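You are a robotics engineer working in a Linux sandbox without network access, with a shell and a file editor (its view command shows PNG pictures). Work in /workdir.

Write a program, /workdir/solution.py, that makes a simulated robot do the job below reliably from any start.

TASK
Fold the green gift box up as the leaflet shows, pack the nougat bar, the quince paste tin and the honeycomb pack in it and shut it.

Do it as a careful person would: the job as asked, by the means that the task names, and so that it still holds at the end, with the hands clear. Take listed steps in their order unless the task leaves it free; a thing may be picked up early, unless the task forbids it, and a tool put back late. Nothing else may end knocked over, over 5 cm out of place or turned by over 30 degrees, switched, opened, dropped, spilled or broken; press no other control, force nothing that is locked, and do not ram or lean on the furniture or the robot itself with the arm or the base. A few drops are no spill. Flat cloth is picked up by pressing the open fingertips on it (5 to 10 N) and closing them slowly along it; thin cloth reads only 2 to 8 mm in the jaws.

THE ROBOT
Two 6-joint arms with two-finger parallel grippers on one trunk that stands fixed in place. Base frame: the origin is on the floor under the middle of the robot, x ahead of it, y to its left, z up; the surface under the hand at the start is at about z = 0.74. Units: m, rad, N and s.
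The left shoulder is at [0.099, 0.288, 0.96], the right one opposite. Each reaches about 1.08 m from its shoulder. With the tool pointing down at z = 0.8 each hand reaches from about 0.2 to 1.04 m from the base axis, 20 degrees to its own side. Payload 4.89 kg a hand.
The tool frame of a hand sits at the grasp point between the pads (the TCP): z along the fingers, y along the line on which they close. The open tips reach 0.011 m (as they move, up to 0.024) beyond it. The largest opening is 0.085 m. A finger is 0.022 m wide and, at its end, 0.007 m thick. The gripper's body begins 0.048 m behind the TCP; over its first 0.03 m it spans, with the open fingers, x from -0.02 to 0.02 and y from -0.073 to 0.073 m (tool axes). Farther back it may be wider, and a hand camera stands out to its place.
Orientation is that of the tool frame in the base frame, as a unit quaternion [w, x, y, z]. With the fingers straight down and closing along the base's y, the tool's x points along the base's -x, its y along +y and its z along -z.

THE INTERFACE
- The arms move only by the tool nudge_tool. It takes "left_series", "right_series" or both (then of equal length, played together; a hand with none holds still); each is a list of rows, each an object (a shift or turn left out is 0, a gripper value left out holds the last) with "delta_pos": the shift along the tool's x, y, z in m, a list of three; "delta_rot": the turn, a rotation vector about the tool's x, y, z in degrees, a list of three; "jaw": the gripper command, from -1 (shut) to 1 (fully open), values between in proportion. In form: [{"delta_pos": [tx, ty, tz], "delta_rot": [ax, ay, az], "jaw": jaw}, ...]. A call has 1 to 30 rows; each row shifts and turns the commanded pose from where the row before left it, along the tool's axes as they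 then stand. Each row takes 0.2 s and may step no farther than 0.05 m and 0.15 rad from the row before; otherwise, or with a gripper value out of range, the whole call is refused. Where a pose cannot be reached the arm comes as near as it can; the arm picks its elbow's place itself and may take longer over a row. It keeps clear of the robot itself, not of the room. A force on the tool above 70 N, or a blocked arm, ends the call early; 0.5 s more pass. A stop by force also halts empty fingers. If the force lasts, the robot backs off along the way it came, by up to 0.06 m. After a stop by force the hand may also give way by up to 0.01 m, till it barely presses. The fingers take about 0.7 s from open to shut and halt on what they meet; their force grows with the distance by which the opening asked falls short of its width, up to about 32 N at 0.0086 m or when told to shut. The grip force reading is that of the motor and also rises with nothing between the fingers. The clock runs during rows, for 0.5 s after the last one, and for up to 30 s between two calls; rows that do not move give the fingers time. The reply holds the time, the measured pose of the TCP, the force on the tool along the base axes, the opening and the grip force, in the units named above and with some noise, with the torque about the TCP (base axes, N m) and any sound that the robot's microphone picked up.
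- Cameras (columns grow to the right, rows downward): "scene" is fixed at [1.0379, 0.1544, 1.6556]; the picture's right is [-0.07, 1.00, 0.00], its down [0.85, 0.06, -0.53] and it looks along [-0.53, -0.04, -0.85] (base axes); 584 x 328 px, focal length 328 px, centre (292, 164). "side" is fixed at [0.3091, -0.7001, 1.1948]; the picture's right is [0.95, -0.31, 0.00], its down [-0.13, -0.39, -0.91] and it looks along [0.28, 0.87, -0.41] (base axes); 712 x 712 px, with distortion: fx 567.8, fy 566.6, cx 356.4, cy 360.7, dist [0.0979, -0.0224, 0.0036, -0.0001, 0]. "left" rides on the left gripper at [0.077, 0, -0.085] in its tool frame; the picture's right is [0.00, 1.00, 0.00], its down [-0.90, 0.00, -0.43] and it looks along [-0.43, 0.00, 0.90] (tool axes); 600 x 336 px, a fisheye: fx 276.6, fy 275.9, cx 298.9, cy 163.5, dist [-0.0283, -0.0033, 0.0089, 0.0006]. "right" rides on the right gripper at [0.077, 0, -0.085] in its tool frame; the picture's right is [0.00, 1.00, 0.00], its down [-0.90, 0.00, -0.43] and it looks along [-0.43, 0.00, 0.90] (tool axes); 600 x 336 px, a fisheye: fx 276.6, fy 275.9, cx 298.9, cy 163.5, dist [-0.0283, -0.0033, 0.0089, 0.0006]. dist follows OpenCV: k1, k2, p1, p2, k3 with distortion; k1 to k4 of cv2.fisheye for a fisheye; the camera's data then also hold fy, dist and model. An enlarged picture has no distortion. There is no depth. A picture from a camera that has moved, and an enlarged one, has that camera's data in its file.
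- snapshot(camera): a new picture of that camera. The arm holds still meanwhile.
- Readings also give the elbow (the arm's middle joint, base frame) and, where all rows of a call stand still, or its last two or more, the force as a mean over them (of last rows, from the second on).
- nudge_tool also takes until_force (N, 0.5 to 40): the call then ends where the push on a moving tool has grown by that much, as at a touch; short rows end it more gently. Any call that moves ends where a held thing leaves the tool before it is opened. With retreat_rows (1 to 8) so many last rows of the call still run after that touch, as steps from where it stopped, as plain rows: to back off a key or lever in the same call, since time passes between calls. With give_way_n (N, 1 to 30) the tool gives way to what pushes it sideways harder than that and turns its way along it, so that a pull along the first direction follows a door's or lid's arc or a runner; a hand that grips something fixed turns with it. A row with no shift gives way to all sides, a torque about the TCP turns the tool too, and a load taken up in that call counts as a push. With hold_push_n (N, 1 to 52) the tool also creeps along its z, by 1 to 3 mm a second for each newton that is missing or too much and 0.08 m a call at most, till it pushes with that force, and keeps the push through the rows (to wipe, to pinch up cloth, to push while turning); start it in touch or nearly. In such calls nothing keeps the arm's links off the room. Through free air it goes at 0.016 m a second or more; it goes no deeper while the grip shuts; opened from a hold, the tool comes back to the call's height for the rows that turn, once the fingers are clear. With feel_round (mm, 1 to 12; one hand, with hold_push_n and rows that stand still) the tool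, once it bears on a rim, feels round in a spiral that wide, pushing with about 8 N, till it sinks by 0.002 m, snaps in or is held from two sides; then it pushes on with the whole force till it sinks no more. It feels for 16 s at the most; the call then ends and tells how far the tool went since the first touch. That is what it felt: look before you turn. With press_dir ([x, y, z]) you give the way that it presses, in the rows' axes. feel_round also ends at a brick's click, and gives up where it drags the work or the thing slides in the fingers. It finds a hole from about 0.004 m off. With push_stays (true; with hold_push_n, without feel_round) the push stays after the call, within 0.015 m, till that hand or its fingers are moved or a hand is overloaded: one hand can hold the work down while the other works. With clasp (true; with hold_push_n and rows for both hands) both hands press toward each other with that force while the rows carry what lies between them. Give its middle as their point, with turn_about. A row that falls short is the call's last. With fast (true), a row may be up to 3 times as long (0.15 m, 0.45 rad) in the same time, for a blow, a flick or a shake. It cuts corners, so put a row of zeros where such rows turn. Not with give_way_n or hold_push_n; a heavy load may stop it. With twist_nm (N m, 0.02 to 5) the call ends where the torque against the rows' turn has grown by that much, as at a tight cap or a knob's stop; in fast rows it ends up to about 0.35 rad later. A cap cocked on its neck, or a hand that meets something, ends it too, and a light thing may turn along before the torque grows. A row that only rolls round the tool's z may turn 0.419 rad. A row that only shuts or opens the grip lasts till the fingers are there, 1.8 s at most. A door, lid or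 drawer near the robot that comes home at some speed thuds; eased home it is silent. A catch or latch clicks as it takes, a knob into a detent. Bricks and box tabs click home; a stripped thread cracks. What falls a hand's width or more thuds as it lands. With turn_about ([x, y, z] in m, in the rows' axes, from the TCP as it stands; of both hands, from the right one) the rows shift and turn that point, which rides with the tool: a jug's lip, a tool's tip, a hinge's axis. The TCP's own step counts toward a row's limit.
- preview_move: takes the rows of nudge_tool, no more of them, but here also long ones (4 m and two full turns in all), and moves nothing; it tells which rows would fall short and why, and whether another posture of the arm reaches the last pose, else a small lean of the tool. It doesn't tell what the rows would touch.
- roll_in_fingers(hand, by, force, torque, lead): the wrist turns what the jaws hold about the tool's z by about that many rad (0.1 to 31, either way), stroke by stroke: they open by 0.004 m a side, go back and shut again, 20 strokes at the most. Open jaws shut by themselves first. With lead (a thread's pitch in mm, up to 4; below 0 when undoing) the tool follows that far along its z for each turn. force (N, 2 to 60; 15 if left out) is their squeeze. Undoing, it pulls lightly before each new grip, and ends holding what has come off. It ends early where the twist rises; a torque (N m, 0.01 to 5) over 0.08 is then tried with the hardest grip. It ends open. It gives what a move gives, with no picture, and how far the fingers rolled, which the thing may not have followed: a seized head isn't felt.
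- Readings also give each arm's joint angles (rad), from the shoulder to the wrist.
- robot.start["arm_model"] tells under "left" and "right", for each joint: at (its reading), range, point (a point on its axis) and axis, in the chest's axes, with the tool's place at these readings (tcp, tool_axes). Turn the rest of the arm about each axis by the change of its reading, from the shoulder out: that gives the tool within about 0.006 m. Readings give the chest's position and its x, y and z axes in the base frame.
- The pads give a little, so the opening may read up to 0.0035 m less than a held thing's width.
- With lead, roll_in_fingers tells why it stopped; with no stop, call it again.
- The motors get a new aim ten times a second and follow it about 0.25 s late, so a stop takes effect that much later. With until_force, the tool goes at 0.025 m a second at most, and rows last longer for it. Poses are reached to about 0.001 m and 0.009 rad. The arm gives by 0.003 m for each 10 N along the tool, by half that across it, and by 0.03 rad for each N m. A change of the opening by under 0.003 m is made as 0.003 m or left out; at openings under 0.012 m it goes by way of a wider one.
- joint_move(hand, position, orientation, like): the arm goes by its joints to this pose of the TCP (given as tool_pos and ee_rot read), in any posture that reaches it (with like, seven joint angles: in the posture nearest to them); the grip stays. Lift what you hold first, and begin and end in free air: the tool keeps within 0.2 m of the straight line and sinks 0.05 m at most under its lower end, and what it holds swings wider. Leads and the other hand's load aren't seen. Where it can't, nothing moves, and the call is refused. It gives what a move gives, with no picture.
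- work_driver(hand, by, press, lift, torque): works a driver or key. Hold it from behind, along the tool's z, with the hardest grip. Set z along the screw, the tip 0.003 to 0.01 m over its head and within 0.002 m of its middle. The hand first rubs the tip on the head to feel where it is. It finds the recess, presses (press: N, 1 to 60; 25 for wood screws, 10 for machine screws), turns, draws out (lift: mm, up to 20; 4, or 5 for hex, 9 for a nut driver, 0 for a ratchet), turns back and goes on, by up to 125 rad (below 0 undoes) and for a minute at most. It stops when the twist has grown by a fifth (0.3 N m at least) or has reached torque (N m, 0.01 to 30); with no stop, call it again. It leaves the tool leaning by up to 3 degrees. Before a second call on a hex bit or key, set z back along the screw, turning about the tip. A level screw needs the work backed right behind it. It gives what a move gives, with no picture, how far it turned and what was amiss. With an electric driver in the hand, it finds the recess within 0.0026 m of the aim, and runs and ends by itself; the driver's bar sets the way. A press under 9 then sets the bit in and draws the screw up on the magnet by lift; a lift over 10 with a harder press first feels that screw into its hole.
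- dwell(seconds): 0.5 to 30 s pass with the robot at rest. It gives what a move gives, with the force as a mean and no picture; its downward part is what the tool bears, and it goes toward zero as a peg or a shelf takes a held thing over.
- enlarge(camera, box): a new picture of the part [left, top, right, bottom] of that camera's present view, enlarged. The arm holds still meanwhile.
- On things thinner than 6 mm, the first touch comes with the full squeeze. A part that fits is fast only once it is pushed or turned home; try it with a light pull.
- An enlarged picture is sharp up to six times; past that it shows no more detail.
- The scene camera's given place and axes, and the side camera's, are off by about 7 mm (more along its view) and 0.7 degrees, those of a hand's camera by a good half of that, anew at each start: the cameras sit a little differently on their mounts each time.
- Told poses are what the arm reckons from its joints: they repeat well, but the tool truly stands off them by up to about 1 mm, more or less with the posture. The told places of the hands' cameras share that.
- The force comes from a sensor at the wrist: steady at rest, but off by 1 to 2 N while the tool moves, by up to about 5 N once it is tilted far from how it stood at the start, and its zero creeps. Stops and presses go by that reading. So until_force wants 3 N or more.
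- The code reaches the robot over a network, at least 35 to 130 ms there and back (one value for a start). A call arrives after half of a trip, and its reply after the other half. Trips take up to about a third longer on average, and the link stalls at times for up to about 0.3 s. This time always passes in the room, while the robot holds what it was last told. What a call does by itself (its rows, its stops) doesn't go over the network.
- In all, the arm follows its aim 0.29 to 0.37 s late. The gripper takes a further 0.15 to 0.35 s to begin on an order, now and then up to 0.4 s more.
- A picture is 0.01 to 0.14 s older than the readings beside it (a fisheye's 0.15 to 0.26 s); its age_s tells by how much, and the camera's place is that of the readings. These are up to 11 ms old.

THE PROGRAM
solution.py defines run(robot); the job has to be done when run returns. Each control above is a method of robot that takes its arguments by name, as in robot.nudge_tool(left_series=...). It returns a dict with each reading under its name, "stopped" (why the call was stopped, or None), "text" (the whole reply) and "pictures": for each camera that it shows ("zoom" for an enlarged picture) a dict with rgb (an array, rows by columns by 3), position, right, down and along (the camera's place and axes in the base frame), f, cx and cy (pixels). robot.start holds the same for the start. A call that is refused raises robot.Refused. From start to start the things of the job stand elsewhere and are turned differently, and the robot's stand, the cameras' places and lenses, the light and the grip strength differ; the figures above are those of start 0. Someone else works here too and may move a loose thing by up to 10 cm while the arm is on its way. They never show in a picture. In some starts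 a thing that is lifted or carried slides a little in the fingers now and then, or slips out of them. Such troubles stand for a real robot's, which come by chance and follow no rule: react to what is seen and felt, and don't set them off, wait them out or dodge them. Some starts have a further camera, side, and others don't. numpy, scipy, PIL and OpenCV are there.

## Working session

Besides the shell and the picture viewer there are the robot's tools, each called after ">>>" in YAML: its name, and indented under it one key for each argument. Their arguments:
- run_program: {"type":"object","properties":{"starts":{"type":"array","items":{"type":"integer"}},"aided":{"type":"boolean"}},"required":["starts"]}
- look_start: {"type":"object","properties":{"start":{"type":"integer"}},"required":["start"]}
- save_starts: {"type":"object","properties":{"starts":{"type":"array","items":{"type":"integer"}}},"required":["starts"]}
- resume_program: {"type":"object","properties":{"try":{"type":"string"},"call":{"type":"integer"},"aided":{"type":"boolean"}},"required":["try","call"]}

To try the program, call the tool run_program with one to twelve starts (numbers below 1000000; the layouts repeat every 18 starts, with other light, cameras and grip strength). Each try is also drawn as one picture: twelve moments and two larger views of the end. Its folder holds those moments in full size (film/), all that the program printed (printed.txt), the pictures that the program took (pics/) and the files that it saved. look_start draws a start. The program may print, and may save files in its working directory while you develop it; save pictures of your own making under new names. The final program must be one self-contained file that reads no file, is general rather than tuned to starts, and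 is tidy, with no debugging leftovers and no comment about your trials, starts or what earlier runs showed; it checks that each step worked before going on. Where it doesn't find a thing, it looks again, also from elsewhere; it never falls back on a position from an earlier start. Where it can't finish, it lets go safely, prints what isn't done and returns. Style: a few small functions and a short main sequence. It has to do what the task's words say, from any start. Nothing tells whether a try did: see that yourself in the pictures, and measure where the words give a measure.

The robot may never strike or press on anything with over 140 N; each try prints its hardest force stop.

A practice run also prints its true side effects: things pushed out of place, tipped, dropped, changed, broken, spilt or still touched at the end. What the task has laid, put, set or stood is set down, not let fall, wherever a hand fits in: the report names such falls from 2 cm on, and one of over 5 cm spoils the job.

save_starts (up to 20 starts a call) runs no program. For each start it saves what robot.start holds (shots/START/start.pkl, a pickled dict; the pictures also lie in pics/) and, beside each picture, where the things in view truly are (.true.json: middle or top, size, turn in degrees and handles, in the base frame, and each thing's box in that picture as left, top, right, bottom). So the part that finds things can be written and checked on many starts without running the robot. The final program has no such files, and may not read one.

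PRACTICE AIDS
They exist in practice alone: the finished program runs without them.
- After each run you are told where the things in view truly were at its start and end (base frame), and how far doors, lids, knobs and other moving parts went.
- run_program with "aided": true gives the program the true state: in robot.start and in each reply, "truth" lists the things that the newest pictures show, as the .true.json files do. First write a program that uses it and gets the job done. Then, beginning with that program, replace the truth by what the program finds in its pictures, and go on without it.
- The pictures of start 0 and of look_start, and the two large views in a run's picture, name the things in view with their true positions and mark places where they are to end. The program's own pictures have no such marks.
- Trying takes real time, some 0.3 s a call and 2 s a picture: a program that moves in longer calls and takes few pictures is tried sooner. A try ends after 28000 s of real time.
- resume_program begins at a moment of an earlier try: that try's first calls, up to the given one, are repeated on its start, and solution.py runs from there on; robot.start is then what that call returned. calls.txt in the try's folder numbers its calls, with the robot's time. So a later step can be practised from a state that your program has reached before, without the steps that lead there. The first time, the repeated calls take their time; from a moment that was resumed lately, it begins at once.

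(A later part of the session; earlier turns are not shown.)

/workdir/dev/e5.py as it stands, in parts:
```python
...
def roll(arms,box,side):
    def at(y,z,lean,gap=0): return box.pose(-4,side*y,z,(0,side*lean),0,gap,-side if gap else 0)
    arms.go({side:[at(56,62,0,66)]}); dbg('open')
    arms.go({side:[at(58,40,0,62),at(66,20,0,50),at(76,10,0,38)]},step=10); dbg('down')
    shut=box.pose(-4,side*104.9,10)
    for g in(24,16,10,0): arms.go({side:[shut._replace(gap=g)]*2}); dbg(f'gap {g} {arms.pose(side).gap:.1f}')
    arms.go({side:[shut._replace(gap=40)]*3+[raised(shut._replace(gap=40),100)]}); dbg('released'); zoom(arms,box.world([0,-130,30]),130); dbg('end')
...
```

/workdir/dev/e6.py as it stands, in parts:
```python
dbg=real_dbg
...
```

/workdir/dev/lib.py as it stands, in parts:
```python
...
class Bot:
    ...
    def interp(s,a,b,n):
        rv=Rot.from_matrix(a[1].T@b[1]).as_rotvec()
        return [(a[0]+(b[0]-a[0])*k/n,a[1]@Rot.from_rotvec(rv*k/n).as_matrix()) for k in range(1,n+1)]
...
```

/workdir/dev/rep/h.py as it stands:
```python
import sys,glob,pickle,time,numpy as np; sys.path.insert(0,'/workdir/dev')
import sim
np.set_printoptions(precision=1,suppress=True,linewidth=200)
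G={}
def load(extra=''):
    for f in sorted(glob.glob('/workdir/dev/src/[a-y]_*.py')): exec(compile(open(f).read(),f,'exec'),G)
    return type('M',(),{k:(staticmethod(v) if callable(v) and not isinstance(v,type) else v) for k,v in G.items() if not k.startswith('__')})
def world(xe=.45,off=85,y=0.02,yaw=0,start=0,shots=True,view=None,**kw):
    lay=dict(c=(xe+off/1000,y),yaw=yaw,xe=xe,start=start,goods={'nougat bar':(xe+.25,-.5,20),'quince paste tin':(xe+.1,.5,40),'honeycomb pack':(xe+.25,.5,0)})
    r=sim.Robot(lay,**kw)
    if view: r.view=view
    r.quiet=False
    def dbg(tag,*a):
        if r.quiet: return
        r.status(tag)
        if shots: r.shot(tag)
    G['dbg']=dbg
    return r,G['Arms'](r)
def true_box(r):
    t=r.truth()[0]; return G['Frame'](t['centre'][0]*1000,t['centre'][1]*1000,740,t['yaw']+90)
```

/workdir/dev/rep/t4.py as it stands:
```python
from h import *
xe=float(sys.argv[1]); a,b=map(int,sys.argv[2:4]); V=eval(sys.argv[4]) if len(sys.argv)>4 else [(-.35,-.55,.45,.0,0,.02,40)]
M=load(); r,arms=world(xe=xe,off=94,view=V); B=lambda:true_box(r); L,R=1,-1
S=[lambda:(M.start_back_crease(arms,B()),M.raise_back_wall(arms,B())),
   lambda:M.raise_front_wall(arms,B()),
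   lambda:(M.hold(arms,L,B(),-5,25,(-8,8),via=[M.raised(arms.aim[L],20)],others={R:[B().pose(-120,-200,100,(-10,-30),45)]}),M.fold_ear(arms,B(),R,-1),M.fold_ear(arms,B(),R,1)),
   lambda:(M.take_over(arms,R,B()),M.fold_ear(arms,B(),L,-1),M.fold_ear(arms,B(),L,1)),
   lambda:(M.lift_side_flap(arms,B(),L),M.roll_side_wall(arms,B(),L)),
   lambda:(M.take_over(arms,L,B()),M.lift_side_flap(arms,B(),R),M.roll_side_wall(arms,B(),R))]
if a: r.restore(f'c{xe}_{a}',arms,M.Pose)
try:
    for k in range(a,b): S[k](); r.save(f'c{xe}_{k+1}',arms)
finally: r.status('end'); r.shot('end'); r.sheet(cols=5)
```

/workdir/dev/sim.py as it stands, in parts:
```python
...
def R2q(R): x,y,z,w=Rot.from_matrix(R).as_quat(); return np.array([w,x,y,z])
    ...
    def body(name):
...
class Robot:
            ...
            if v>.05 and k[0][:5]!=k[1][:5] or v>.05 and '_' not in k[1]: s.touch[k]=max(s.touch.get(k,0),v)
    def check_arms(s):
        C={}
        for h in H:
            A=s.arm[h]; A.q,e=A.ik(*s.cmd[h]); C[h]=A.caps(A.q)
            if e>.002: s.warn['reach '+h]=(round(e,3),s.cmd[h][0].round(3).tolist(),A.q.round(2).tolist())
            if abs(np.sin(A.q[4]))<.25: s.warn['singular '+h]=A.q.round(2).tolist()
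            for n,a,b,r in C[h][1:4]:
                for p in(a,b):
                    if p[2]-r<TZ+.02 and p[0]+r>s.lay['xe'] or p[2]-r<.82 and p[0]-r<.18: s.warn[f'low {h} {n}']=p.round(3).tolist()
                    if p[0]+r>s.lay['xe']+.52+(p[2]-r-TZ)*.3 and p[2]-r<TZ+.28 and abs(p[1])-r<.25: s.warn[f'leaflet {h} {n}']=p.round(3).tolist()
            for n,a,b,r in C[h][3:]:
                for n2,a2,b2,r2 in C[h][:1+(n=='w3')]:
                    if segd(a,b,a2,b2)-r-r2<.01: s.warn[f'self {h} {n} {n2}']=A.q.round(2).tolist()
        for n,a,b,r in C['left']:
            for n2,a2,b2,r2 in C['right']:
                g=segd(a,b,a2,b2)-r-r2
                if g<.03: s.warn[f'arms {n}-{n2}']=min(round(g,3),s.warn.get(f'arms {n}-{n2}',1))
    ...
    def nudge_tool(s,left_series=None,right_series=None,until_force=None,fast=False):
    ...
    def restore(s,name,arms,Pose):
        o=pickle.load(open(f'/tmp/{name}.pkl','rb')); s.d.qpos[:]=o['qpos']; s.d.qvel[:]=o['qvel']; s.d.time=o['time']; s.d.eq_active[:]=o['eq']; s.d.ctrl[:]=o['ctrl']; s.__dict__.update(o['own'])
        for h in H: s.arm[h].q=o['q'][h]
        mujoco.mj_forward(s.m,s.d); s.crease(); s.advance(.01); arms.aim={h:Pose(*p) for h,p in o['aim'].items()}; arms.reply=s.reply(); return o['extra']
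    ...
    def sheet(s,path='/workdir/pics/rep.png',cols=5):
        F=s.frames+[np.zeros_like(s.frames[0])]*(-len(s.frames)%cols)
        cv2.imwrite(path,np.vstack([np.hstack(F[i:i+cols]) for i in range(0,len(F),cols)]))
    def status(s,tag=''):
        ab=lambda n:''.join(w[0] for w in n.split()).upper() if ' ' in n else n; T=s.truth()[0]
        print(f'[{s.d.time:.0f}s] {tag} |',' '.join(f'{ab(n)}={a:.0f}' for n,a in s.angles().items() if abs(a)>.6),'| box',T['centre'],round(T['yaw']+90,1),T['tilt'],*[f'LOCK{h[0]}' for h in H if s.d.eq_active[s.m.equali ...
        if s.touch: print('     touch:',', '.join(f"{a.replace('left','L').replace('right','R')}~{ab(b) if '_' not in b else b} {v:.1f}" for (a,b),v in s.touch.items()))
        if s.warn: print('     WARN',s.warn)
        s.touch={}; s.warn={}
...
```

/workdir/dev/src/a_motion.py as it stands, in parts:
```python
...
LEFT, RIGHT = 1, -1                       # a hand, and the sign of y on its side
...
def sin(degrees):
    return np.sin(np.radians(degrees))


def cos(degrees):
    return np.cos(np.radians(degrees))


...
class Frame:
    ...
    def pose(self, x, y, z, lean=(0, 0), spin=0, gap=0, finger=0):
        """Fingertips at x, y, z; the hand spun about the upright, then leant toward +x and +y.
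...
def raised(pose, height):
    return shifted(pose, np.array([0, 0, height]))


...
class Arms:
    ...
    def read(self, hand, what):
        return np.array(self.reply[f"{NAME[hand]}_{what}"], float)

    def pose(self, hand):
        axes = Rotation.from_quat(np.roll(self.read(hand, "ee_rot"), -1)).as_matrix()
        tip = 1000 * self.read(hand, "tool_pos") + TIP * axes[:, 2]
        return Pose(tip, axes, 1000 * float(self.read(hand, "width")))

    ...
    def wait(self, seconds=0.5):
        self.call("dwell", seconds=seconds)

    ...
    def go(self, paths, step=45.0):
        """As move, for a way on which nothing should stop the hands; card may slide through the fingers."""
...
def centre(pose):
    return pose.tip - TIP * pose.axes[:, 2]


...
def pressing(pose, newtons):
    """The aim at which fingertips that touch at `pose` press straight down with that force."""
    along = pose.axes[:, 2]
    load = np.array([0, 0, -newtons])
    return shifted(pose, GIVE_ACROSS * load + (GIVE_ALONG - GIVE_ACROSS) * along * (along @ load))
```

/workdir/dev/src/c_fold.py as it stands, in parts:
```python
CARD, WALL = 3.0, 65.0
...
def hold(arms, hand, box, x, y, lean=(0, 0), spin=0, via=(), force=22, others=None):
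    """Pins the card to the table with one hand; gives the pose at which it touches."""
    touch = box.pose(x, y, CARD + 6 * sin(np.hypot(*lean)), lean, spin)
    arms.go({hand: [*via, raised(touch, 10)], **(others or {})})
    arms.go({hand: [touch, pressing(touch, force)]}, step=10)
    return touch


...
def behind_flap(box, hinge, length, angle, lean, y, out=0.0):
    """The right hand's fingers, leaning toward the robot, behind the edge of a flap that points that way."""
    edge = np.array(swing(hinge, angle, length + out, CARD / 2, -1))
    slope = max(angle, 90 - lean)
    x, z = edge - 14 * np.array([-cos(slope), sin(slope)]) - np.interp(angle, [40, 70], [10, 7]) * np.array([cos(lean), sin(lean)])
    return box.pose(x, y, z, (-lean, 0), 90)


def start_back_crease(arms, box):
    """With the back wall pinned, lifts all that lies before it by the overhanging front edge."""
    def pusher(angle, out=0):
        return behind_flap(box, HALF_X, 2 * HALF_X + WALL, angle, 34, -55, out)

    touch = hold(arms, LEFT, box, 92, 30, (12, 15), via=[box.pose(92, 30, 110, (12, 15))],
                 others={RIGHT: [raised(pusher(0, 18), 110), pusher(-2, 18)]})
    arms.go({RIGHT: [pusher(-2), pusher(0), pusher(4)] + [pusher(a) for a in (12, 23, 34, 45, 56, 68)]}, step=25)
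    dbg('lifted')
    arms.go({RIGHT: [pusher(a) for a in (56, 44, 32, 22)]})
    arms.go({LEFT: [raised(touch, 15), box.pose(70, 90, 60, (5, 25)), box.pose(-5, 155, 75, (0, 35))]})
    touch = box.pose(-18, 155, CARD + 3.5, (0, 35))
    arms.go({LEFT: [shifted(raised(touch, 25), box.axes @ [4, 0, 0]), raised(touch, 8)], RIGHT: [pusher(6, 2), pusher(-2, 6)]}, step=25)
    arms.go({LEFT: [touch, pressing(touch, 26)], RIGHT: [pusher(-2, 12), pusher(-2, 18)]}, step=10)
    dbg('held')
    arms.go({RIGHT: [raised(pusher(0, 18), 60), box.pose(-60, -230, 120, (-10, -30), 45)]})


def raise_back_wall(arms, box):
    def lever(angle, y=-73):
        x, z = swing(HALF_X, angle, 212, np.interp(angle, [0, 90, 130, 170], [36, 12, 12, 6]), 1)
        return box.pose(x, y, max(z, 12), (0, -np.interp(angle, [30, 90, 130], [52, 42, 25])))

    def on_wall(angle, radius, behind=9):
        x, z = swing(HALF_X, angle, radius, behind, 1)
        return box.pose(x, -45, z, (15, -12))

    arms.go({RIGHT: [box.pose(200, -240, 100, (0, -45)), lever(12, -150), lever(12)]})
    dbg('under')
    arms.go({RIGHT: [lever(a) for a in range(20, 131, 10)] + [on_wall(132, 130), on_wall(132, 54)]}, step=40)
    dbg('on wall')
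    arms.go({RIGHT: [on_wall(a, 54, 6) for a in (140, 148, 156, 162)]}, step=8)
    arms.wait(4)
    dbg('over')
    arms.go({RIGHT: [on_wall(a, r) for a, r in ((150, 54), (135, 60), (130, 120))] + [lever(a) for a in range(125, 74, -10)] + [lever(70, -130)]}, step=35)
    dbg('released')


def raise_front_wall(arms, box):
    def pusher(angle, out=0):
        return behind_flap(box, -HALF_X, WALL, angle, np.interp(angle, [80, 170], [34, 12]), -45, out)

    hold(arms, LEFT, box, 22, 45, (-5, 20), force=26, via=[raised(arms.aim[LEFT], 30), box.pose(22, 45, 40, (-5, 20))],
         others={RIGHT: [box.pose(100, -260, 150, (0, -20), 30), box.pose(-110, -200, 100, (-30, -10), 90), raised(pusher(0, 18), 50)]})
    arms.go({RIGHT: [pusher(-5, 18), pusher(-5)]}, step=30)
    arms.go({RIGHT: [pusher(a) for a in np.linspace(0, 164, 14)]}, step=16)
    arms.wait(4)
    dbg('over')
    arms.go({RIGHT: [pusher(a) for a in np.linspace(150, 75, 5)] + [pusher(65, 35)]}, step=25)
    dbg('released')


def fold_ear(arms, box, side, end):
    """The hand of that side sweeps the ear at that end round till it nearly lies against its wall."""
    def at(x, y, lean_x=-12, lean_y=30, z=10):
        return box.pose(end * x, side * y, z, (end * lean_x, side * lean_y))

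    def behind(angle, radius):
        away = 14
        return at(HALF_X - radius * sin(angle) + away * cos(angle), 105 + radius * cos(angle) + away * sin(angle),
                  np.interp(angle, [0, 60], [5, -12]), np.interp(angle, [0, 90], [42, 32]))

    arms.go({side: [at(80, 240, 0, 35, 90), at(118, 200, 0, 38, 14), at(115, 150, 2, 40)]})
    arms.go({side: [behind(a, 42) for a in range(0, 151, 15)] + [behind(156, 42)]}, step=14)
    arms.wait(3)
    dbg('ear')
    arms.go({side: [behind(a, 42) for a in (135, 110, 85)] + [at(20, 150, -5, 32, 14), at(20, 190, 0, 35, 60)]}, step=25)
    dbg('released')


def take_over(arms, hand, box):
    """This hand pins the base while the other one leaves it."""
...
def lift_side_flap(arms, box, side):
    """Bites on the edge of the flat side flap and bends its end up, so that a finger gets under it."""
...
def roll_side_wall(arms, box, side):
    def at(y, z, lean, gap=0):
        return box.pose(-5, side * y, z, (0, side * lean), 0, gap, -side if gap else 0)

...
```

```bash
cd /workdir; python3 - <<'E'
p='dev/sim.py'; s=open(p).read()
s=s.replace("    def check_arms(s):",'''    near={}; nearlim=.008
    def clearance(s):
        m,d=s.m,s.d; G=[i for i,n in enumerate(s.gn) if '_' in n and not n.endswith(('pad','bracket'))]; O=[i for i,n in enumerate(s.gn) if n!='floor']
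        D=np.linalg.norm(d.geom_xpos[G][:,None]-d.geom_xpos[O][None],axis=2)-m.geom_rbound[G][:,None]-m.geom_rbound[O][None]
        for i,j in zip(*np.nonzero(D<.02)):
            A,B=s.gn[G[i]],s.gn[O[j]]
            if '_' in B and (A[:5]==B[:5] or A[0]=='r'): continue
            v=mujoco.mj_geomDistance(m,d,G[i],O[j],.02,None)
            if v!=0 and v<s.nearlim*(2 if '_' in B else 1): k=(A.replace('_p_','_').replace('_m_','_'),B); s.near={**s.near,k:min(s.near.get(k,1),v)}
    def check_arms(s):
        s.clearance()''')
s=s.replace("        if s.warn: print('     WARN',s.warn)","        N={k:v for k,v in s.near.items() if k not in s.touch}; s.near={}\n        if N: print('     near:',', '.join(f\"{a.replace('left','L').replace('right','R')}~{ab(b) if '_' not in b else b} {v*1000:.0f}\" for (a,b),v in N.items()))\n        if s.warn: print('     WARN',s.warn)")
open(p,'w').write(s)
p='dev/src/c_fold.py'; s=open(p).read()
s=s.replace("np.interp(angle, [0, 60], [5, -12]), np.interp(angle, [0, 90], [42, 32]))","np.interp(angle, [0, 60, 110, 150], [2, -8, -14, -22] if end > 0 else [2, -5, -8, -10]), np.interp(angle, [0, 90], [40, 32]))")
s=s.replace("hold(arms, LEFT, box, 22, 45, (-5, 20), force=26, via=[raised(arms.aim[LEFT], 30), box.pose(22, 45, 40, (-5, 20))],","hold(arms, LEFT, box, 22, 50, (-15, 25), force=26, via=[raised(arms.aim[LEFT], 30), box.pose(-10, 130, 40, (-12, 30)), box.pose(15, 50, 40, (-15, 25))],")
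open(p,'w').write(s)
E
cd dev/rep; python3 t4.py .45 0 4 | cut -c1-200
```

```text
[8s] lifted | FW=3 BW=67 | box [0.5853, 0.0198, 0.8031] 0.1 67.1
     touch: L_pad~BW 28.6, R_bracket~FW 4.1
[13s] held | BW=25 LWT=1 | box [0.5436, 0.0194, 0.7415] 0.1 0.0
     touch: R_bracket~FW 1.0, L_pad~BW 28.1, L_pad~LOW 27.3
     near: L_cam~box 1, L_cam~FW 3
[19s] under | BW=26 LWT=1 | box [0.5437, 0.0171, 0.7415] 0.4 0.0
     touch: L_pad~LOW 27.4
[23s] on wall | BW=130 lid=1 LWT=1 | box [0.5431, 0.0171, 0.7415] 0.3 0.0
     touch: L_pad~LOW 28.7, R_knuckle~TF 0.7, R_bracket~TF 1.3, R_pad~TF 1.8, R_pad~lid 6.4, R_pad~BW 3.5
     near: R_coupler~TF 0, R_link~TF 4, L_coupler~LLW 5
[28s] over | BW=155 lid=1 LBE=-76 LWT=1 RBE=-76 | box [0.5391, 0.0168, 0.7415] -0.9 0.0
     touch: R_pad~BW 35.9, L_pad~LOW 29.2
     near: L_coupler~LLW 5
[33s] released | BW=91 lid=1 LWT=1 | box [0.5374, 0.0177, 0.7415] -1.8 0.0
     touch: R_pad~BW 8.9, L_pad~LOW 28.9, R_pad~lid 2.3, R_pad~TF 0.3
     near: L_driver~LLW 8, L_coupler~LLW 4, R_link~TF 2, R_knuckle~TF 0
[46s] over | FW=147 BW=88 LFE=-14 RFE=-14 | box [0.5404, 0.017, 0.7414] -1.0 0.0
     touch: L_pad~LOW 20.0, L_pad~box 35.0, R_bracket~FW 8.2, R_pad~FW 39.4
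     near: L_back~lid 7, L_back~LLW 7, L_cam~FW 5, L_cam~LFE 5, L_link~FW 8
[48s] released | FW=87 BW=88 | box [0.5404, 0.017, 0.7415] -1.0 0.0
     touch: L_pad~box 34.9, R_pad~FW 32.7
     near: L_link~FW 3
[61s] ear | FW=83 BW=86 RFE=152 | box [0.5413, 0.0156, 0.7415] -1.1 0.0
     touch: L_pad~box 31.2, R_link~RFE 1.2, R_pad~RFE 3.1
     near: R_knuckle~RFE 4, R_coupler~RFE 8
[63s] released | FW=83 BW=86 RFE=89 | box [0.5414, 0.0156, 0.7415] -1.1 0.0
     touch: L_pad~box 25.2, R_pad~RFE 1.5
[71s] ear | FW=81 BW=85 RFE=88 RBE=153 | box [0.5409, 0.0154, 0.7415] -1.5 0.0
     touch: L_pad~box 27.8, R_link~RBE 1.1, R_pad~RBE 5.8, R_pad~box 14.0
     near: R_knuckle~RBE 5, R_driver~RLW 6, R_coupler~RLW 4, R_back~RLW 2, R_link~RFE 2, R_cam~FW 7, R_cam~RFE 8
[74s] released | FW=81 BW=85 RFE=88 RBE=89 | box [0.5409, 0.0153, 0.7415] -1.5 0.0
     touch: L_pad~box 25.3, R_pad~RBE 1.5, R_pad~box 18.2
     near: R_cam~FW 3, R_cam~RFE 4, R_link~RFE 3
[87s] ear | FW=83 BW=84 LFE=152 RFE=86 RBE=88 | box [0.5408, 0.0151, 0.7415] -1.4 0.0
     touch: R_pad~box 26.3, L_link~LFE 3.3, L_pad~LFE 2.5
     near: L_knuckle~LFE 3, L_coupler~LFE 8
[89s] released | FW=83 BW=84 LFE=89 RFE=86 RBE=87 | box [0.541, 0.0152, 0.7415] -1.5 0.0
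     touch: R_pad~box 25.2, L_pad~LFE 1.5
[98s] ear | FW=82 BW=86 LFE=88 LBE=152 RFE=86 RBE=87 | box [0.541, 0.0151, 0.7415] -1.5 0.0
     touch: R_pad~box 25.3, L_link~LBE 1.6, L_pad~LBE 2.7, L_pad~box 6.2
     near: L_knuckle~LBE 2, L_coupler~LLW 5, L_driver~LLW 7, L_back~LLW 4, L_link~LFE 1, L_knuckle~LFE 8, R_coupler~RFE -20
[100s] released | FW=82 BW=86 LFE=88 LBE=89 RFE=85 RBE=86 | box [0.541, 0.0152, 0.7415] -1.5 0.0
     touch: R_pad~box 25.3, L_pad~LBE 1.2
     near: L_cam~FW 4, L_cam~LFE 5, L_back~LLW -10, L_link~LFE 5
[100s] end | FW=82 BW=86 LFE=88 LBE=89 RFE=85 RBE=86 | box [0.541, 0.0152, 0.7415] -1.5 0.0
```

```bash
cd /workdir/dev/rep; cat > cl.py <<'E'
from h import *
import mujoco, itertools
M=load(); r,arms=world(xe=.45,off=94,y=0); m,d=r.m,r.d; box=true_box(r)
AB={(''.join(w[0] for w in n.split()).upper() if ' ' in n else n):q for n,q in zip(r.hn,r.hq)}
GQ={}
def jaw(gap):
    if gap not in GQ:
        r2,a2=world(); r2.nudge_tool(left_series=[{'jaw':max(-1,gap/42.5-1)}]*3); a=r2.tq['left']+6; GQ[gap]=r2.d.qpos[a:a+8].copy()
    return GQ[gap]
def put(h,p):
    a=r.car[h][0]; d.qpos[a:a+7]=np.r_[M.centre(p)/1000,sim.R2q(p.axes)]; a=r.tq[h]; d.qpos[a:a+6]=0; d.qpos[a+6:a+14]=jaw(p.gap)
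def conf(**A):
    d.qpos[r.hq]=0
    for k,v in A.items(): d.qpos[AB[k]]=np.radians(v)
def cloud(i):
    t=m.geom_type[i]; s=m.geom_size[i]
    if t==6:
        g=np.stack(np.meshgrid(*[np.linspace(-x,x,max(2,int(x/.004)+1)) for x in s]),-1).reshape(-1,3); return g[(np.abs(g)>s-1e-6).any(1)]
    if t in(3,5):
        a=np.linspace(0,2*np.pi,20,endpoint=False); return np.array([[s[0]*np.cos(k),s[0]*np.sin(k),z] for k in a for z in np.linspace(-s[1],s[1],max(2,int(s[1]/.006)))])
    k=m.geom_dataid[i]; return m.mesh_vert[m.mesh_vertadr[k]:][:m.mesh_vertnum[k]]
CL={i:cloud(i) for i,n in enumerate(r.gn) if '_' in n}
def pts(h,skip=('pad','bracket')):
    I=[i for i in CL if r.gn[i].startswith(h) and not r.gn[i].endswith(skip)]
    return np.vstack([CL[i]@d.geom_xmat[i].reshape(3,3).T+d.geom_xpos[i] for i in I]),np.concatenate([[i]*len(CL[i]) for i in I])
def clear(h,skip=(),other=False):
    mujoco.mj_kinematics(m,d); P,I=pts(h); best=((P[:,2].min()-.74)*1000,r.gn[I[P[:,2].argmin()]],'table')
    for n,par,piv,ax,poly,L in sim.PAN:
        if n in skip: continue
        b=d.body(n); Q=(P-b.xpos)@b.xmat.reshape(3,3)*1000; q=np.array(poly,float)-(piv if piv else 0); e=np.roll(q,-1,0)-q; N=np.c_[e[:,1],-e[:,0]]; N/=np.linalg.norm(N,axis=1)[:,None]
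        if ((q-q.mean(0))*N).sum()<0: N=-N
        o=np.maximum(0,(Q[:,:2]@N.T-(q*N).sum(1)).max(1)); D=np.hypot(o,Q[:,2])-1.5; k=D.argmin()
        if D[k]<best[0]: best=(D[k],r.gn[I[k]],n)
    if other:
        from scipy.spatial import cKDTree
        P2,I2=pts('left' if h=='right' else 'right',()); D,j=cKDTree(P2).query(P); k=D.argmin()
        if D[k]*1000-8<best[0]: best=(D[k]*1000-8,r.gn[I[k]],r.gn[I2[j[k]]])
    return best
def search(h,f,grid,top=3,**kw):
    R=[]
    for g in itertools.product(*grid): put(h,f(*g)); c=clear(h,**kw); R.append((round(c[0],1),g,c[1].split('_')[-1],c[2]))
    R.sort(key=lambda x:-x[0]); return R[:top]
E
cat > c1.py <<'E'
from cl import *
for a in (0,45,90,120,150):
    conf(FW=84,BW=88,RFE=88,RBE=max(a-3,0)); R=46; x,y=66.5-R*M.sin(a)+14*M.cos(a),105+R*M.cos(a)+14*M.sin(a)
    print(a,round(x),round(y),search('right',lambda lx,ly,sp:box.pose(x,-y,12,(lx,-ly),sp),[range(-24,25,6),range(20,53,8),range(-90,91,30)],4,skip=('right back ear',)))
E
time python3 c1.py
```

```text
0 80 151 [(np.float64(27.6), (12, 36, -30), 'cam', 'right lid wing'), (np.float64(26.7), (18, 36, -90), 'link', 'table'), (np.float64(26.7), (18, 36, 90), 'link', 'table'), (np.float64(26.1), (18, 36, 60), 'knuckle', 'table')]
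45 44 147 [(np.float64(28.2), (-18, 28, 0), 'palm', 'right lid wing'), (np.float64(27.4), (-24, 28, 60), 'link', 'right outer wall'), (np.float64(26.6), (-24, 20, 60), 'back', 'right lid wing'), (np.float64(26.5), (-24, 28, -30), 'knuckle', 'right inner wall')]
90 20 119 [(np.float64(22.2), (-6, 44, -90), 'link', 'right outer wall'), (np.float64(21.6), (0, 44, -90), 'palm', 'right lid wing'), (np.float64(20.9), (-6, 36, -90), 'link', 'right front ear'), (np.float64(20.9), (-6, 36, 90), 'link', 'right front ear')]
120 20 94 [(np.float64(12.8), (0, 52, -90), 'knuckle', 'right front ear'), (np.float64(11.9), (0, 52, 0), 'link', 'right front ear'), (np.float64(10.8), (-6, 52, -90), 'knuckle', 'right front ear'), (np.float64(10.2), (-6, 52, -30), 'knuckle', 'right outer wall')]
150 31 72 [(np.float64(8.1), (-18, 20, 30), 'link', 'right front ear'), (np.float64(6.7), (0, 52, 0), 'palm', 'right lid wing'), (np.float64(6.6), (-12, 52, 0), 'back', 'right lid wing'), (np.float64(6.2), (-6, 52, 0), 'back', 'right lid wing')]
real	0m3.932s
user	0m4.087s
sys	0m0.048s
```

```bash
cd /workdir/dev/rep; cat > c1.py <<'E'
from cl import *
def best(h,f,confs,grid,top=5,**kw):
    R=[]
    for g in itertools.product(*grid):
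        w=(99,)
        for c in confs:
            c(); put(h,f(*g)); w=min(w,clear(h,**kw))
            if w[0]<3: break
        R.append((round(float(w[0]),1),g,w[1].split('_')[-1],w[2]))
    R.sort(key=lambda x:-x[0]); print(*R[:top],sep='\n')
def cf(a):
    def c(): conf(FW=a,BW=91,LFE=-40*(a>145),RFE=-40*(a>145),LBE=-20); put('right',M.behind_flap(box,-66.5,65,a+10,np.interp(a,[80,170],[34,12]),-45))
    return c
best('left',lambda x,y,lx,ly,sp:box.pose(x,y,6,(lx,ly),sp),[cf(a) for a in(90,120,153)],[(20,30),(60,90),(-12,-6,0,6),(15,30,42),(-90,-45,0,45,90)],12,other=True)
print()
def cb(a):
    def c(): conf(BW=a,LBE=-50*(a>145),RBE=-50*(a>145))
    return c
best('left',lambda x,y,lx,ly,sp:box.pose(x,y,6,(lx,ly),sp),[cb(a) for a in(90,110,125,140,155)],[(-25,-15),(155,165),(-10,0,10),(35,45),(-90,-45,0,45,90)],8)
E
time python3 c1.py
```

```text
(7.3, (20, 90, 0, 42, 0), 'back', 'left lid wing')
(7.1, (30, 90, -6, 42, 0), 'back', 'left lid wing')
(6.8, (20, 90, -6, 42, 0), 'back', 'left lid wing')
(5.4, (20, 90, -12, 42, 0), 'link', 'left front ear')
(5.3, (20, 60, -12, 15, -45), 'link', 'front wall')
(5.2, (20, 90, -12, 15, -45), 'link', 'left front ear')
(3.7, (30, 90, -12, 42, 0), 'cam', 'left front ear')
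(2.9, (30, 90, 0, 42, 0), 'palm', 'left lid wing')
(2.5, (30, 60, -12, 30, 45), 'coupler', 'lid')
(2.5, (30, 60, -12, 42, 45), 'coupler', 'lid')
(2.5, (30, 90, -12, 30, 45), 'coupler', 'left lid wing')
(2.5, (30, 90, -12, 42, 45), 'coupler', 'left lid wing')

(21.6, (-25, 165, 0, 35, 45), 'link', 'left inner wall')
(21.6, (-15, 165, 0, 35, 45), 'link', 'left inner wall')
(20.7, (-15, 165, -10, 35, 45), 'knuckle', 'left inner wall')
(20.5, (-25, 165, 10, 35, 45), 'cam', 'left lid wing')
(19.9, (-25, 165, -10, 35, 45), 'link', 'left lid wing')
(19.6, (-15, 165, 10, 35, -45), 'coupler', 'left lid wing')
(19.1, (-25, 165, 0, 35, -45), 'knuckle', 'left lid wing')
(18.4, (-25, 165, 10, 35, -45), 'coupler', 'left lid wing')
real	0m2.713s
user	0m2.843s
sys	0m0.052s
```

```bash
cd /workdir; python3 - <<'E'
p='dev/src/c_fold.py'; s=open(p).read()
old=s[s.index("    arms.go({LEFT: [raised(touch, 15), box.pose(70, 90, 60"):s.index("def raise_back_wall")]
new='''    touch = box.pose(28, 50, CARD + 2, (10, 18))
    arms.go({LEFT: [raised(arms.aim[LEFT], 20), raised(touch, 35)]})
    arms.go({LEFT: [raised(touch, 18), raised(touch, 5)], RIGHT: [pusher(6, 2), pusher(-2, 6)]}, step=25)
    arms.go({LEFT: [touch, pressing(touch, 30)], RIGHT: [pusher(-2, 12), pusher(-2, 18)]}, step=10)
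    dbg('held')


'''
s=s.replace(old,new)
s=s.replace('''    arms.go({RIGHT: [box.pose(200, -240, 100, (0, -45)), lever(12, -150), lever(12)]})
''','''    hold(arms, LEFT, box, -15, 163, (0, 35), 45, force=26,
         via=[raised(arms.aim[LEFT], 25), box.pose(15, 110, 35, (8, 30), 10), box.pose(0, 163, 30, (5, 35), 30)],
         others={RIGHT: [raised(arms.aim[RIGHT], 60), box.pose(-60, -230, 130, (-10, -30), 45), box.pose(200, -240, 100, (0, -45))]})
    arms.go({RIGHT: [lever(12, -150), lever(12)]})
''')
old=s[s.index("    hold(arms, LEFT, box, 22, 50, (-15, 25)"):s.index("    arms.go({RIGHT: [pusher(-5, 18), pusher(-5)]}")]
s=s.replace(old,'')
s=s.replace("np.interp(angle, [0, 60, 110, 150], [2, -8, -14, -22] if end > 0 else [2, -5, -8, -10]), np.interp(angle, [0, 90], [40, 32]))","np.interp(angle, [0, 60, 150], [2, -6, -10]), np.interp(angle, [0, 90], [40, 47 if end > 0 else 35]))")
s=s.replace("lean_y=30, z=10)","lean_y=30, z=12)").replace("behind(a, 42)","behind(a, 45)").replace("behind(156, 42)","behind(156, 45)")
s=s.replace("[at(20, 150, -5, 32, 14), at(20, 190, 0, 35, 60)]","[at(20, 150, -5, 40, 14), at(20, 200, 0, 35, 70)]")
a=s.index("def raise_back_wall"); b=s.index("def raise_front_wall"); c=s.index("def fold_ear")
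s=s[:a]+s[b:c]+s[a:b]+s[c:]
open(p,'w').write(s)
p='dev/rep/t4.py'; s=open(p).read()
a=s.index("S=["); b=s.index("if a:")
s=s[:a]+'''S=[lambda:(M.start_back_crease(arms,B()),M.raise_front_wall(arms,B())),
   lambda:M.raise_back_wall(arms,B()),
   lambda:(M.take_over(arms,R,B()),M.fold_ear(arms,B(),L,-1),M.fold_ear(arms,B(),L,1)),
   lambda:(M.take_over(arms,L,B()),M.fold_ear(arms,B(),R,-1),M.fold_ear(arms,B(),R,1)),
   lambda:(M.lift_side_flap(arms,B(),R),M.roll_side_wall(arms,B(),R)),
   lambda:(M.take_over(arms,R,B()),M.lift_side_flap(arms,B(),L),M.roll_side_wall(arms,B(),L))]
'''+s[b:]
open(p,'w').write(s)
E
cd dev/rep; python3 t4.py .45 0 4 | cut -c1-200
```

```text
[8s] lifted | FW=3 BW=67 | box [0.5853, 0.0198, 0.8031] 0.1 67.1
     touch: L_pad~BW 28.6, R_bracket~FW 4.1
[13s] held | BW=25 | box [0.5435, 0.0195, 0.7415] 0.1 0.0
     touch: R_bracket~FW 1.0, L_pad~BW 28.1, L_pad~box 35.9
     near: L_cam~box 1, L_cam~FW 3
[21s] over | FW=147 BW=25 lid=-1 LFE=-14 RFE=-14 | box [0.5461, 0.019, 0.7414] 0.9 0.0
     touch: L_pad~box 35.4, R_bracket~FW 7.9, R_pad~FW 39.4
[23s] released | FW=87 BW=25 lid=-1 | box [0.5461, 0.0188, 0.7415] 0.9 0.0
     touch: L_pad~box 35.5, R_pad~FW 32.9
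[30s] under | FW=84 BW=24 lid=-1 LWT=1 | box [0.5456, 0.0184, 0.7415] 0.9 0.0
     touch: L_pad~box 20.7, L_pad~LWT 38.3
[34s] on wall | FW=83 BW=129 lid=1 LWT=1 | box [0.5446, 0.0184, 0.7415] 0.6 0.0
     touch: L_pad~LWT 38.4, R_knuckle~TF 0.7, R_bracket~TF 1.1, R_pad~TF 2.1, R_pad~lid 4.6, R_pad~BW 3.0
     near: R_coupler~TF 0, R_link~TF 4
[39s] over | FW=82 BW=146 lid=1 LBE=-14 LWT=1 RBE=-14 | box [0.5389, 0.018, 0.7415] -1.1 0.0
     touch: R_pad~BW 35.6, L_pad~LWT 37.1
[44s] released | FW=82 BW=74 LWT=1 | box [0.5382, 0.0185, 0.7415] -1.5 0.0
     touch: R_pad~BW 28.2, L_pad~LWT 37.3, R_pad~lid 3.6, R_pad~TF 1.2, L_pad~LOW 5.8, R_knuckle~TF 5.3
     near: R_link~TF 2
[58s] ear | FW=82 BW=75 LFE=152 | box [0.538, 0.0183, 0.7415] -1.5 0.0
     touch: R_pad~box 26.4, L_pad~LFE 2.9
     near: L_link~LFE -18, L_knuckle~LFE -0
[60s] released | FW=82 BW=75 LFE=89 | box [0.5381, 0.0183, 0.7415] -1.4 0.0
     touch: R_pad~box 25.3, L_pad~LFE 1.4
[68s] ear | FW=81 BW=80 LFE=88 LBE=150 | box [0.5382, 0.0182, 0.7415] -1.5 0.0
     touch: R_pad~box 25.3, L_pad~LBE 2.3, L_back~LLW 0.4
     near: L_link~LBE 2, L_knuckle~LBE 0, L_link~LFE 8
[71s] released | FW=81 BW=80 LFE=87 LBE=88 | box [0.5381, 0.0182, 0.7415] -1.5 0.0
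     touch: R_pad~box 25.3, L_pad~LBE 1.3
     near: L_back~LLW 1
[84s] ear | FW=82 BW=79 LFE=86 LBE=86 RFE=152 | box [0.5381, 0.0182, 0.7415] -1.6 0.0
     touch: L_pad~box 26.4, R_pad~RFE 2.3
     near: R_link~RFE 2, R_knuckle~RFE 0
[87s] released | FW=82 BW=78 LFE=86 LBE=86 RFE=89 | box [0.5382, 0.0181, 0.7415] -1.6 0.0
     touch: L_pad~box 25.3, R_pad~RFE 1.4
[95s] ear | FW=81 BW=80 LFE=85 LBE=85 RFE=88 RBE=151 | box [0.5382, 0.0181, 0.7415] -1.6 0.0
     touch: L_pad~box 27.6, R_pad~RBE 2.4, R_back~RLW 0.5
     near: R_link~RBE 2, R_knuckle~RBE 0, R_link~RFE 8
[97s] released | FW=81 BW=79 LFE=85 LBE=85 RFE=88 RBE=88 | box [0.5381, 0.0181, 0.7415] -1.6 0.0
     touch: L_pad~box 25.3, R_pad~RBE 1.3
     near: R_back~RLW 1
[97s] end | FW=81 BW=79 LFE=85 LBE=85 RFE=88 RBE=88 | box [0.5381, 0.0181, 0.7415] -1.6 0.0
```

```bash
cd /workdir; sed -i 's/hold(arms, LEFT, box, -15, 163, (0, 35), 45, force=26,/hold(arms, LEFT, box, -15, 160, (0, 42), force=26,/; s/box.pose(15, 110, 35, (8, 30), 10), box.pose(0, 163, 30, (5, 35), 30)/box.pose(15, 110, 35, (8, 30)), box.pose(0, 160, 30, (5, 38))/' dev/src/c_fold.py
cd dev/rep; sed -i 's/^if a: r.restore(\(.*\))$/if a: r.restore(\1)\nif len(sys.argv)>5: r.film=[r.d.time+float(sys.argv[5]),float(sys.argv[6])]/' t4.py; python3 t4.py .45 1 2 "[(-.05,-.6,.12,0,0,.05,50)]" 13 0.6| cut -c1-200
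```

```text
[30s] under | FW=84 BW=24 lid=-1 LWT=1 | box [0.5455, 0.0163, 0.7415] 1.2 0.0
     touch: L_pad~box 34.9, L_pad~LOW 27.6
[34s] on wall | FW=83 BW=130 lid=1 LWT=1 | box [0.5448, 0.0162, 0.7415] 1.0 0.0
     touch: L_pad~LOW 27.2, R_coupler~TF 1.4, R_knuckle~TF 0.6, R_bracket~TF 1.7, R_pad~TF 2.1, R_pad~lid 5.8, R_pad~BW 3.6
     near: R_link~TF 4
[39s] over | FW=82 BW=146 lid=1 LBE=-15 LWT=1 RBE=-15 | box [0.539, 0.0157, 0.7415] -0.7 0.0
     touch: R_pad~BW 35.7, L_pad~LOW 29.1
[44s] released | FW=82 BW=85 lid=1 LWT=1 | box [0.5376, 0.0165, 0.7415] -1.4 0.0
     touch: R_pad~BW 28.4, L_pad~LOW 29.9, R_pad~lid 4.0, R_pad~TF 0.5, R_knuckle~TF 0.1
     near: R_link~TF 0
[44s] end | FW=82 BW=85 lid=1 LWT=1 | box [0.5376, 0.0165, 0.7415] -1.4 0.0
```

View /workdir/pics/rep.png

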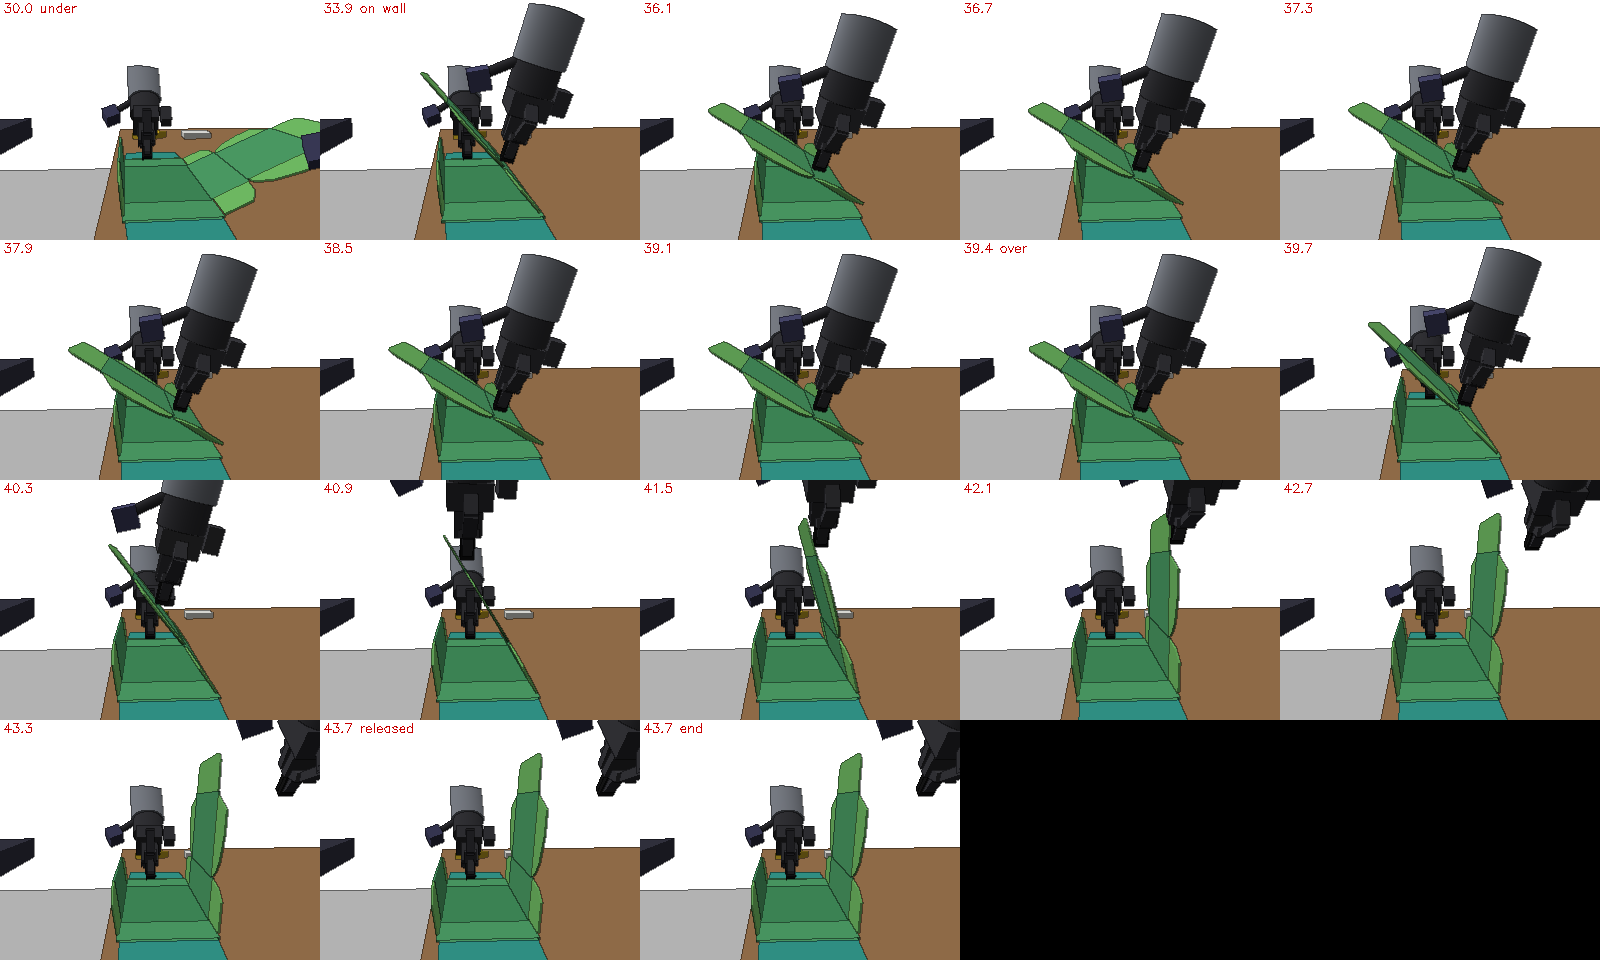

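```bash
cd /workdir; python3 - <<'E'
p='dev/src/c_fold.py'; s=open(p).read()
s=s.replace("+ [lever(a) for a in range(125, 74, -10)] + [lever(70, -130)]}, step=35)","+ [lever(a) for a in range(120, 69, -10)] + [lever(65, -150), box.pose(130, -230, 150, (0, -35))]}, step=35)")
s=s.replace("np.interp(angle, [0, 90, 130, 170], [36, 12, 12, 6])","np.interp(angle, [0, 90, 130], [36, 16, 12])")
open(p,'w').write(s)
E
cat > dev/roll.py <<'E'
def roll2(arms, box, side, kind):
    def at(y, z, lean, gap=0):
        return box.pose(-5, side * y, z, (0, side * lean), 0, gap, -side if gap else 0)
    arms.go({side: [at(275, 45, 45), at(262, 12, 45)] + [at(*p) for p in ((232, 14, 45), (212, 45, 45), (190, 75, 45), (160, 98, 45), (120, 110, 42))]}, step=20)
    dbg('upright')
    if kind == 0:
        arms.go({side: [at(*p) for p in ((92, 120, 40), (66, 112, 35))] + [at(64, 112, 35, g) for g in (17, 34, 50, 66)]}, step=14)
        dbg('open')
        arms.go({side: [at(*p) for p in ((57, 93, 28, 61), (57, 74, 20, 55))]}, step=8)
    else:
        arms.go({side: [at(*p) for p in ((112, 92, 42), (102, 85, 42))]}, step=8)
        for p in ((93, 78, 40), (85, 68, 32), (81, 57, 22), (83, 48, 12)):
            arms.go({side: [at(*p)]}, step=4); dbg(f'iron {p}')
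        arms.wait(2)
        arms.go({side: [at(*p) for p in ((72, 60, 10), (64, 80, 10), (70, 92, 8))]}, step=8); dbg('back')
        arms.go({side: [at(68, 92, 8, g) for g in (18, 36, 54, 72)]}); dbg('open')
        arms.go({side: [at(*p) for p in ((62, 80, 12, 72), (56, 68, 15, 56))]}, step=6)
    dbg('level')
    arms.go({side: [at(65, 52, 8, 43.5)]}, step=8); dbg('120')
    arms.go({side: [at(82, 37, 0, 26)]}, step=8); dbg('150')
    shut = box.pose(-5, side * 104.9, 34)
    arms.go({side: [shut._replace(gap=20), shut._replace(gap=14), shut, shut]}, step=4)
    dbg(f'shut gap {arms.pose(side).gap:.1f}')
    for depth in (4, 8, 14):
        arms.go({side: [raised(shut, -depth)]}, step=3)
        dbg(f'pressed {depth} gap {arms.pose(side).gap:.1f}')
    arms.go({side: [raised(shut._replace(gap=30), -14)] * 2}); dbg('opened')
    arms.go({side: [raised(shut._replace(gap=30), 80)]})
    dbg('released')
E
cd dev/rep; python3 t4.py .45 1 4 | cut -c1-200 | grep -A1 'released' | tail -12; cat > t5.py <<'E'
from h import *
M=load(); exec(open('/workdir/dev/roll.py').read(),G); r,arms=world(xe=.45,off=94,view=[(-.4,-.10,.05,0,-.10,0,30)]); B=lambda:true_box(r); L,R=1,-1
r.restore('c0.45_4',arms,M.Pose); r.quiet=True; M.lift_side_flap(arms,B(),R); r.quiet=False
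try: G['roll2'](arms,B(),R,int(sys.argv[1]))
finally: r.sheet(cols=6)
E
python3 t5.py 1 | cut -c1-200
```

```text
--
[60s] released | FW=82 BW=82 LFE=89 | box [0.5381, 0.017, 0.7415] -1.5 0.0
     touch: R_pad~box 25.0, L_pad~LFE 1.4
--
[71s] released | FW=81 BW=79 LFE=88 LBE=88 | box [0.538, 0.0169, 0.7415] -1.6 0.0
     touch: R_pad~box 25.0, L_pad~LBE 1.3
--
[86s] released | FW=82 BW=78 LFE=86 LBE=86 RFE=89 | box [0.538, 0.0165, 0.7415] -1.6 0.0
     touch: L_pad~box 25.4, R_pad~RFE 1.4
--
[97s] released | FW=81 BW=80 LFE=85 LBE=85 RFE=88 RBE=87 | box [0.5385, 0.0168, 0.7415] -1.1 0.0
     touch: L_pad~box 25.4, R_pad~RBE 1.4
[110s] upright | FW=80 BW=79 LFE=84 LBE=84 RFE=86 RBE=85 ROW=69 RWT=6 RIW=38 | box [0.5386, 0.0196, 0.7415] -0.9 0.0
     touch: L_pad~box 28.1, R_pad~RIW 15.4, R_bracket~RIW 15.2
[113s] iron (93, 78, 40) | FW=80 BW=79 LFE=84 LBE=84 RFE=86 RBE=86 ROW=75 RWT=10 RIW=92 | box [0.5386, 0.0195, 0.7414] -0.9 0.0
     touch: L_pad~box 26.1, R_pad~RIW 5.7
[115s] iron (85, 68, 32) | FW=80 BW=80 LFE=84 LBE=84 RFE=88 RBE=88 ROW=81 RWT=11 RIW=107 | box [0.5386, 0.0194, 0.7414] -0.8 0.0
     touch: L_pad~box 25.3, R_pad~RIW 6.4
[116s] iron (81, 57, 22) | FW=82 BW=82 LFE=84 LBE=83 RFE=89 RBE=89 ROW=87 RWT=11 RIW=123 | box [0.5386, 0.0194, 0.7414] -0.8 0.0
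     touch: L_pad~box 25.2, R_pad~RIW 8.9
[117s] iron (83, 48, 12) | FW=83 BW=82 LFE=84 LBE=83 RFE=90 RBE=90 ROW=90 RWT=10 RIW=137 | box [0.5385, 0.0192, 0.7414] -0.8 0.0
     touch: L_pad~box 25.4, R_pad~RIW 6.8, R_bracket~RIW 4.4
[121s] back | FW=82 BW=82 LFE=84 LBE=83 RFE=88 RBE=87 ROW=48 RWT=1 RIW=78 | box [0.5386, 0.0187, 0.7415] -0.8 0.0
     touch: L_pad~box 25.6, R_bracket~RIW 4.4, R_pad~RIW 4.3
[122s] open | FW=82 BW=82 LFE=84 LBE=83 RFE=87 RBE=87 ROW=31 RIW=69 | box [0.5386, 0.0187, 0.7415] -0.8 0.0
     touch: L_pad~box 25.3, R_bracket~RIW 0.4
[124s] level | FW=82 BW=82 LFE=83 LBE=83 RFE=87 RBE=86 ROW=27 RWT=2 RIW=91 | box [0.5386, 0.0186, 0.7415] -0.8 0.0
     touch: L_pad~box 25.3, R_bracket~RIW 0.5, R_knuckle~RIW 1.7
     near: R_coupler~RIW 6, R_link~RIW 3
[125s] 120 | FW=82 BW=82 LFE=83 LBE=83 RFE=88 RBE=86 ROW=27 RWT=3 RIW=98 | box [0.5386, 0.0184, 0.7414] -0.8 0.0
     touch: L_pad~box 25.4, R_knuckle~RIW 1.8, R_pad~RFE 0.2
     near: R_coupler~RIW 6, R_link~RIW 3, L_driver~right_p_knuckle 16
[126s] 150 | FW=82 BW=82 LFE=83 LBE=83 RFE=89 RBE=86 ROW=26 RWT=4 RIW=105 | box [0.5386, 0.0182, 0.7414] -0.8 0.0
     touch: L_pad~box 25.4, R_knuckle~RIW 1.9
     near: L_coupler~right_p_knuckle 15, R_coupler~RIW 6, R_link~RIW 3
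[128s] shut gap 3.0 | FW=82 BW=81 LFE=83 LBE=83 RFE=90 RBE=86 ROW=26 RWT=4 RIW=108 | box [0.5387, 0.0183, 0.7414] -0.8 0.0
     touch: L_pad~box 25.3, R_knuckle~RIW 2.1, R_pad~RFE 64.3
     near: L_driver~right_p_coupler 15, R_coupler~RIW 6, R_link~RIW 3
[128s] pressed 4 gap 3.0 | FW=84 BW=81 LFE=83 LBE=83 RFE=90 RBE=86 ROW=25 RWT=4 RIW=111 | box [0.5385, 0.0183, 0.7414] -0.9 0.0
     touch: L_pad~box 26.0, R_pad~RFE 61.2, R_knuckle~RIW 2.1
     near: R_coupler~RIW 7, R_link~RIW 4
[129s] pressed 8 gap 3.0 | FW=87 BW=81 LFE=83 LBE=83 RFE=91 RBE=86 ROW=22 RWT=5 RIW=114 | box [0.5379, 0.0182, 0.7414] -1.2 0.0
     touch: L_pad~box 25.4, R_pad~RFE 65.0, R_knuckle~RIW 2.2
     near: R_coupler~RIW 6, R_link~RIW 4
[130s] pressed 14 gap 3.1 | FW=89 BW=82 LFE=83 LBE=83 RFE=91 RBE=85 ROW=21 RWT=5 RIW=115 | box [0.5378, 0.0182, 0.7414] -1.3 0.0
     touch: L_pad~box 25.1, R_pad~RFE 64.3, R_pad~RBE 16.6, R_knuckle~RIW 2.3
     near: R_coupler~RIW 5, R_link~RIW 5, R_knuckle~RBE 7
[131s] opened | FW=87 BW=86 LFE=83 LBE=83 RFE=89 RBE=79 ROW=10 RWT=4 RIW=114 | box [0.5378, 0.018, 0.7415] -1.2 0.0
     touch: L_pad~box 27.7, R_pad~RFE 63.1, R_pad~RBE 14.6, R_knuckle~RIW 2.6
     near: R_link~RFE 8, R_coupler~RIW 4, R_link~RBE 6, R_link~RIW 6, R_knuckle~RBE 6, L_driver~right_p_coupler 14, L_coupler~right_p_coupler 15
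[133s] released | FW=87 BW=84 LFE=83 LBE=83 RFE=89 RBE=80 ROW=39 RWT=1 RIW=77 | box [0.5379, 0.018, 0.7415] -1.2 0.0
     touch: L_pad~box 25.3, R_knuckle~RIW 1.7
     near: L_driver~right_p_coupler 14, L_coupler~right_p_coupler 15, R_coupler~RIW 4, R_link~RBE 6, R_link~RIW 6
```

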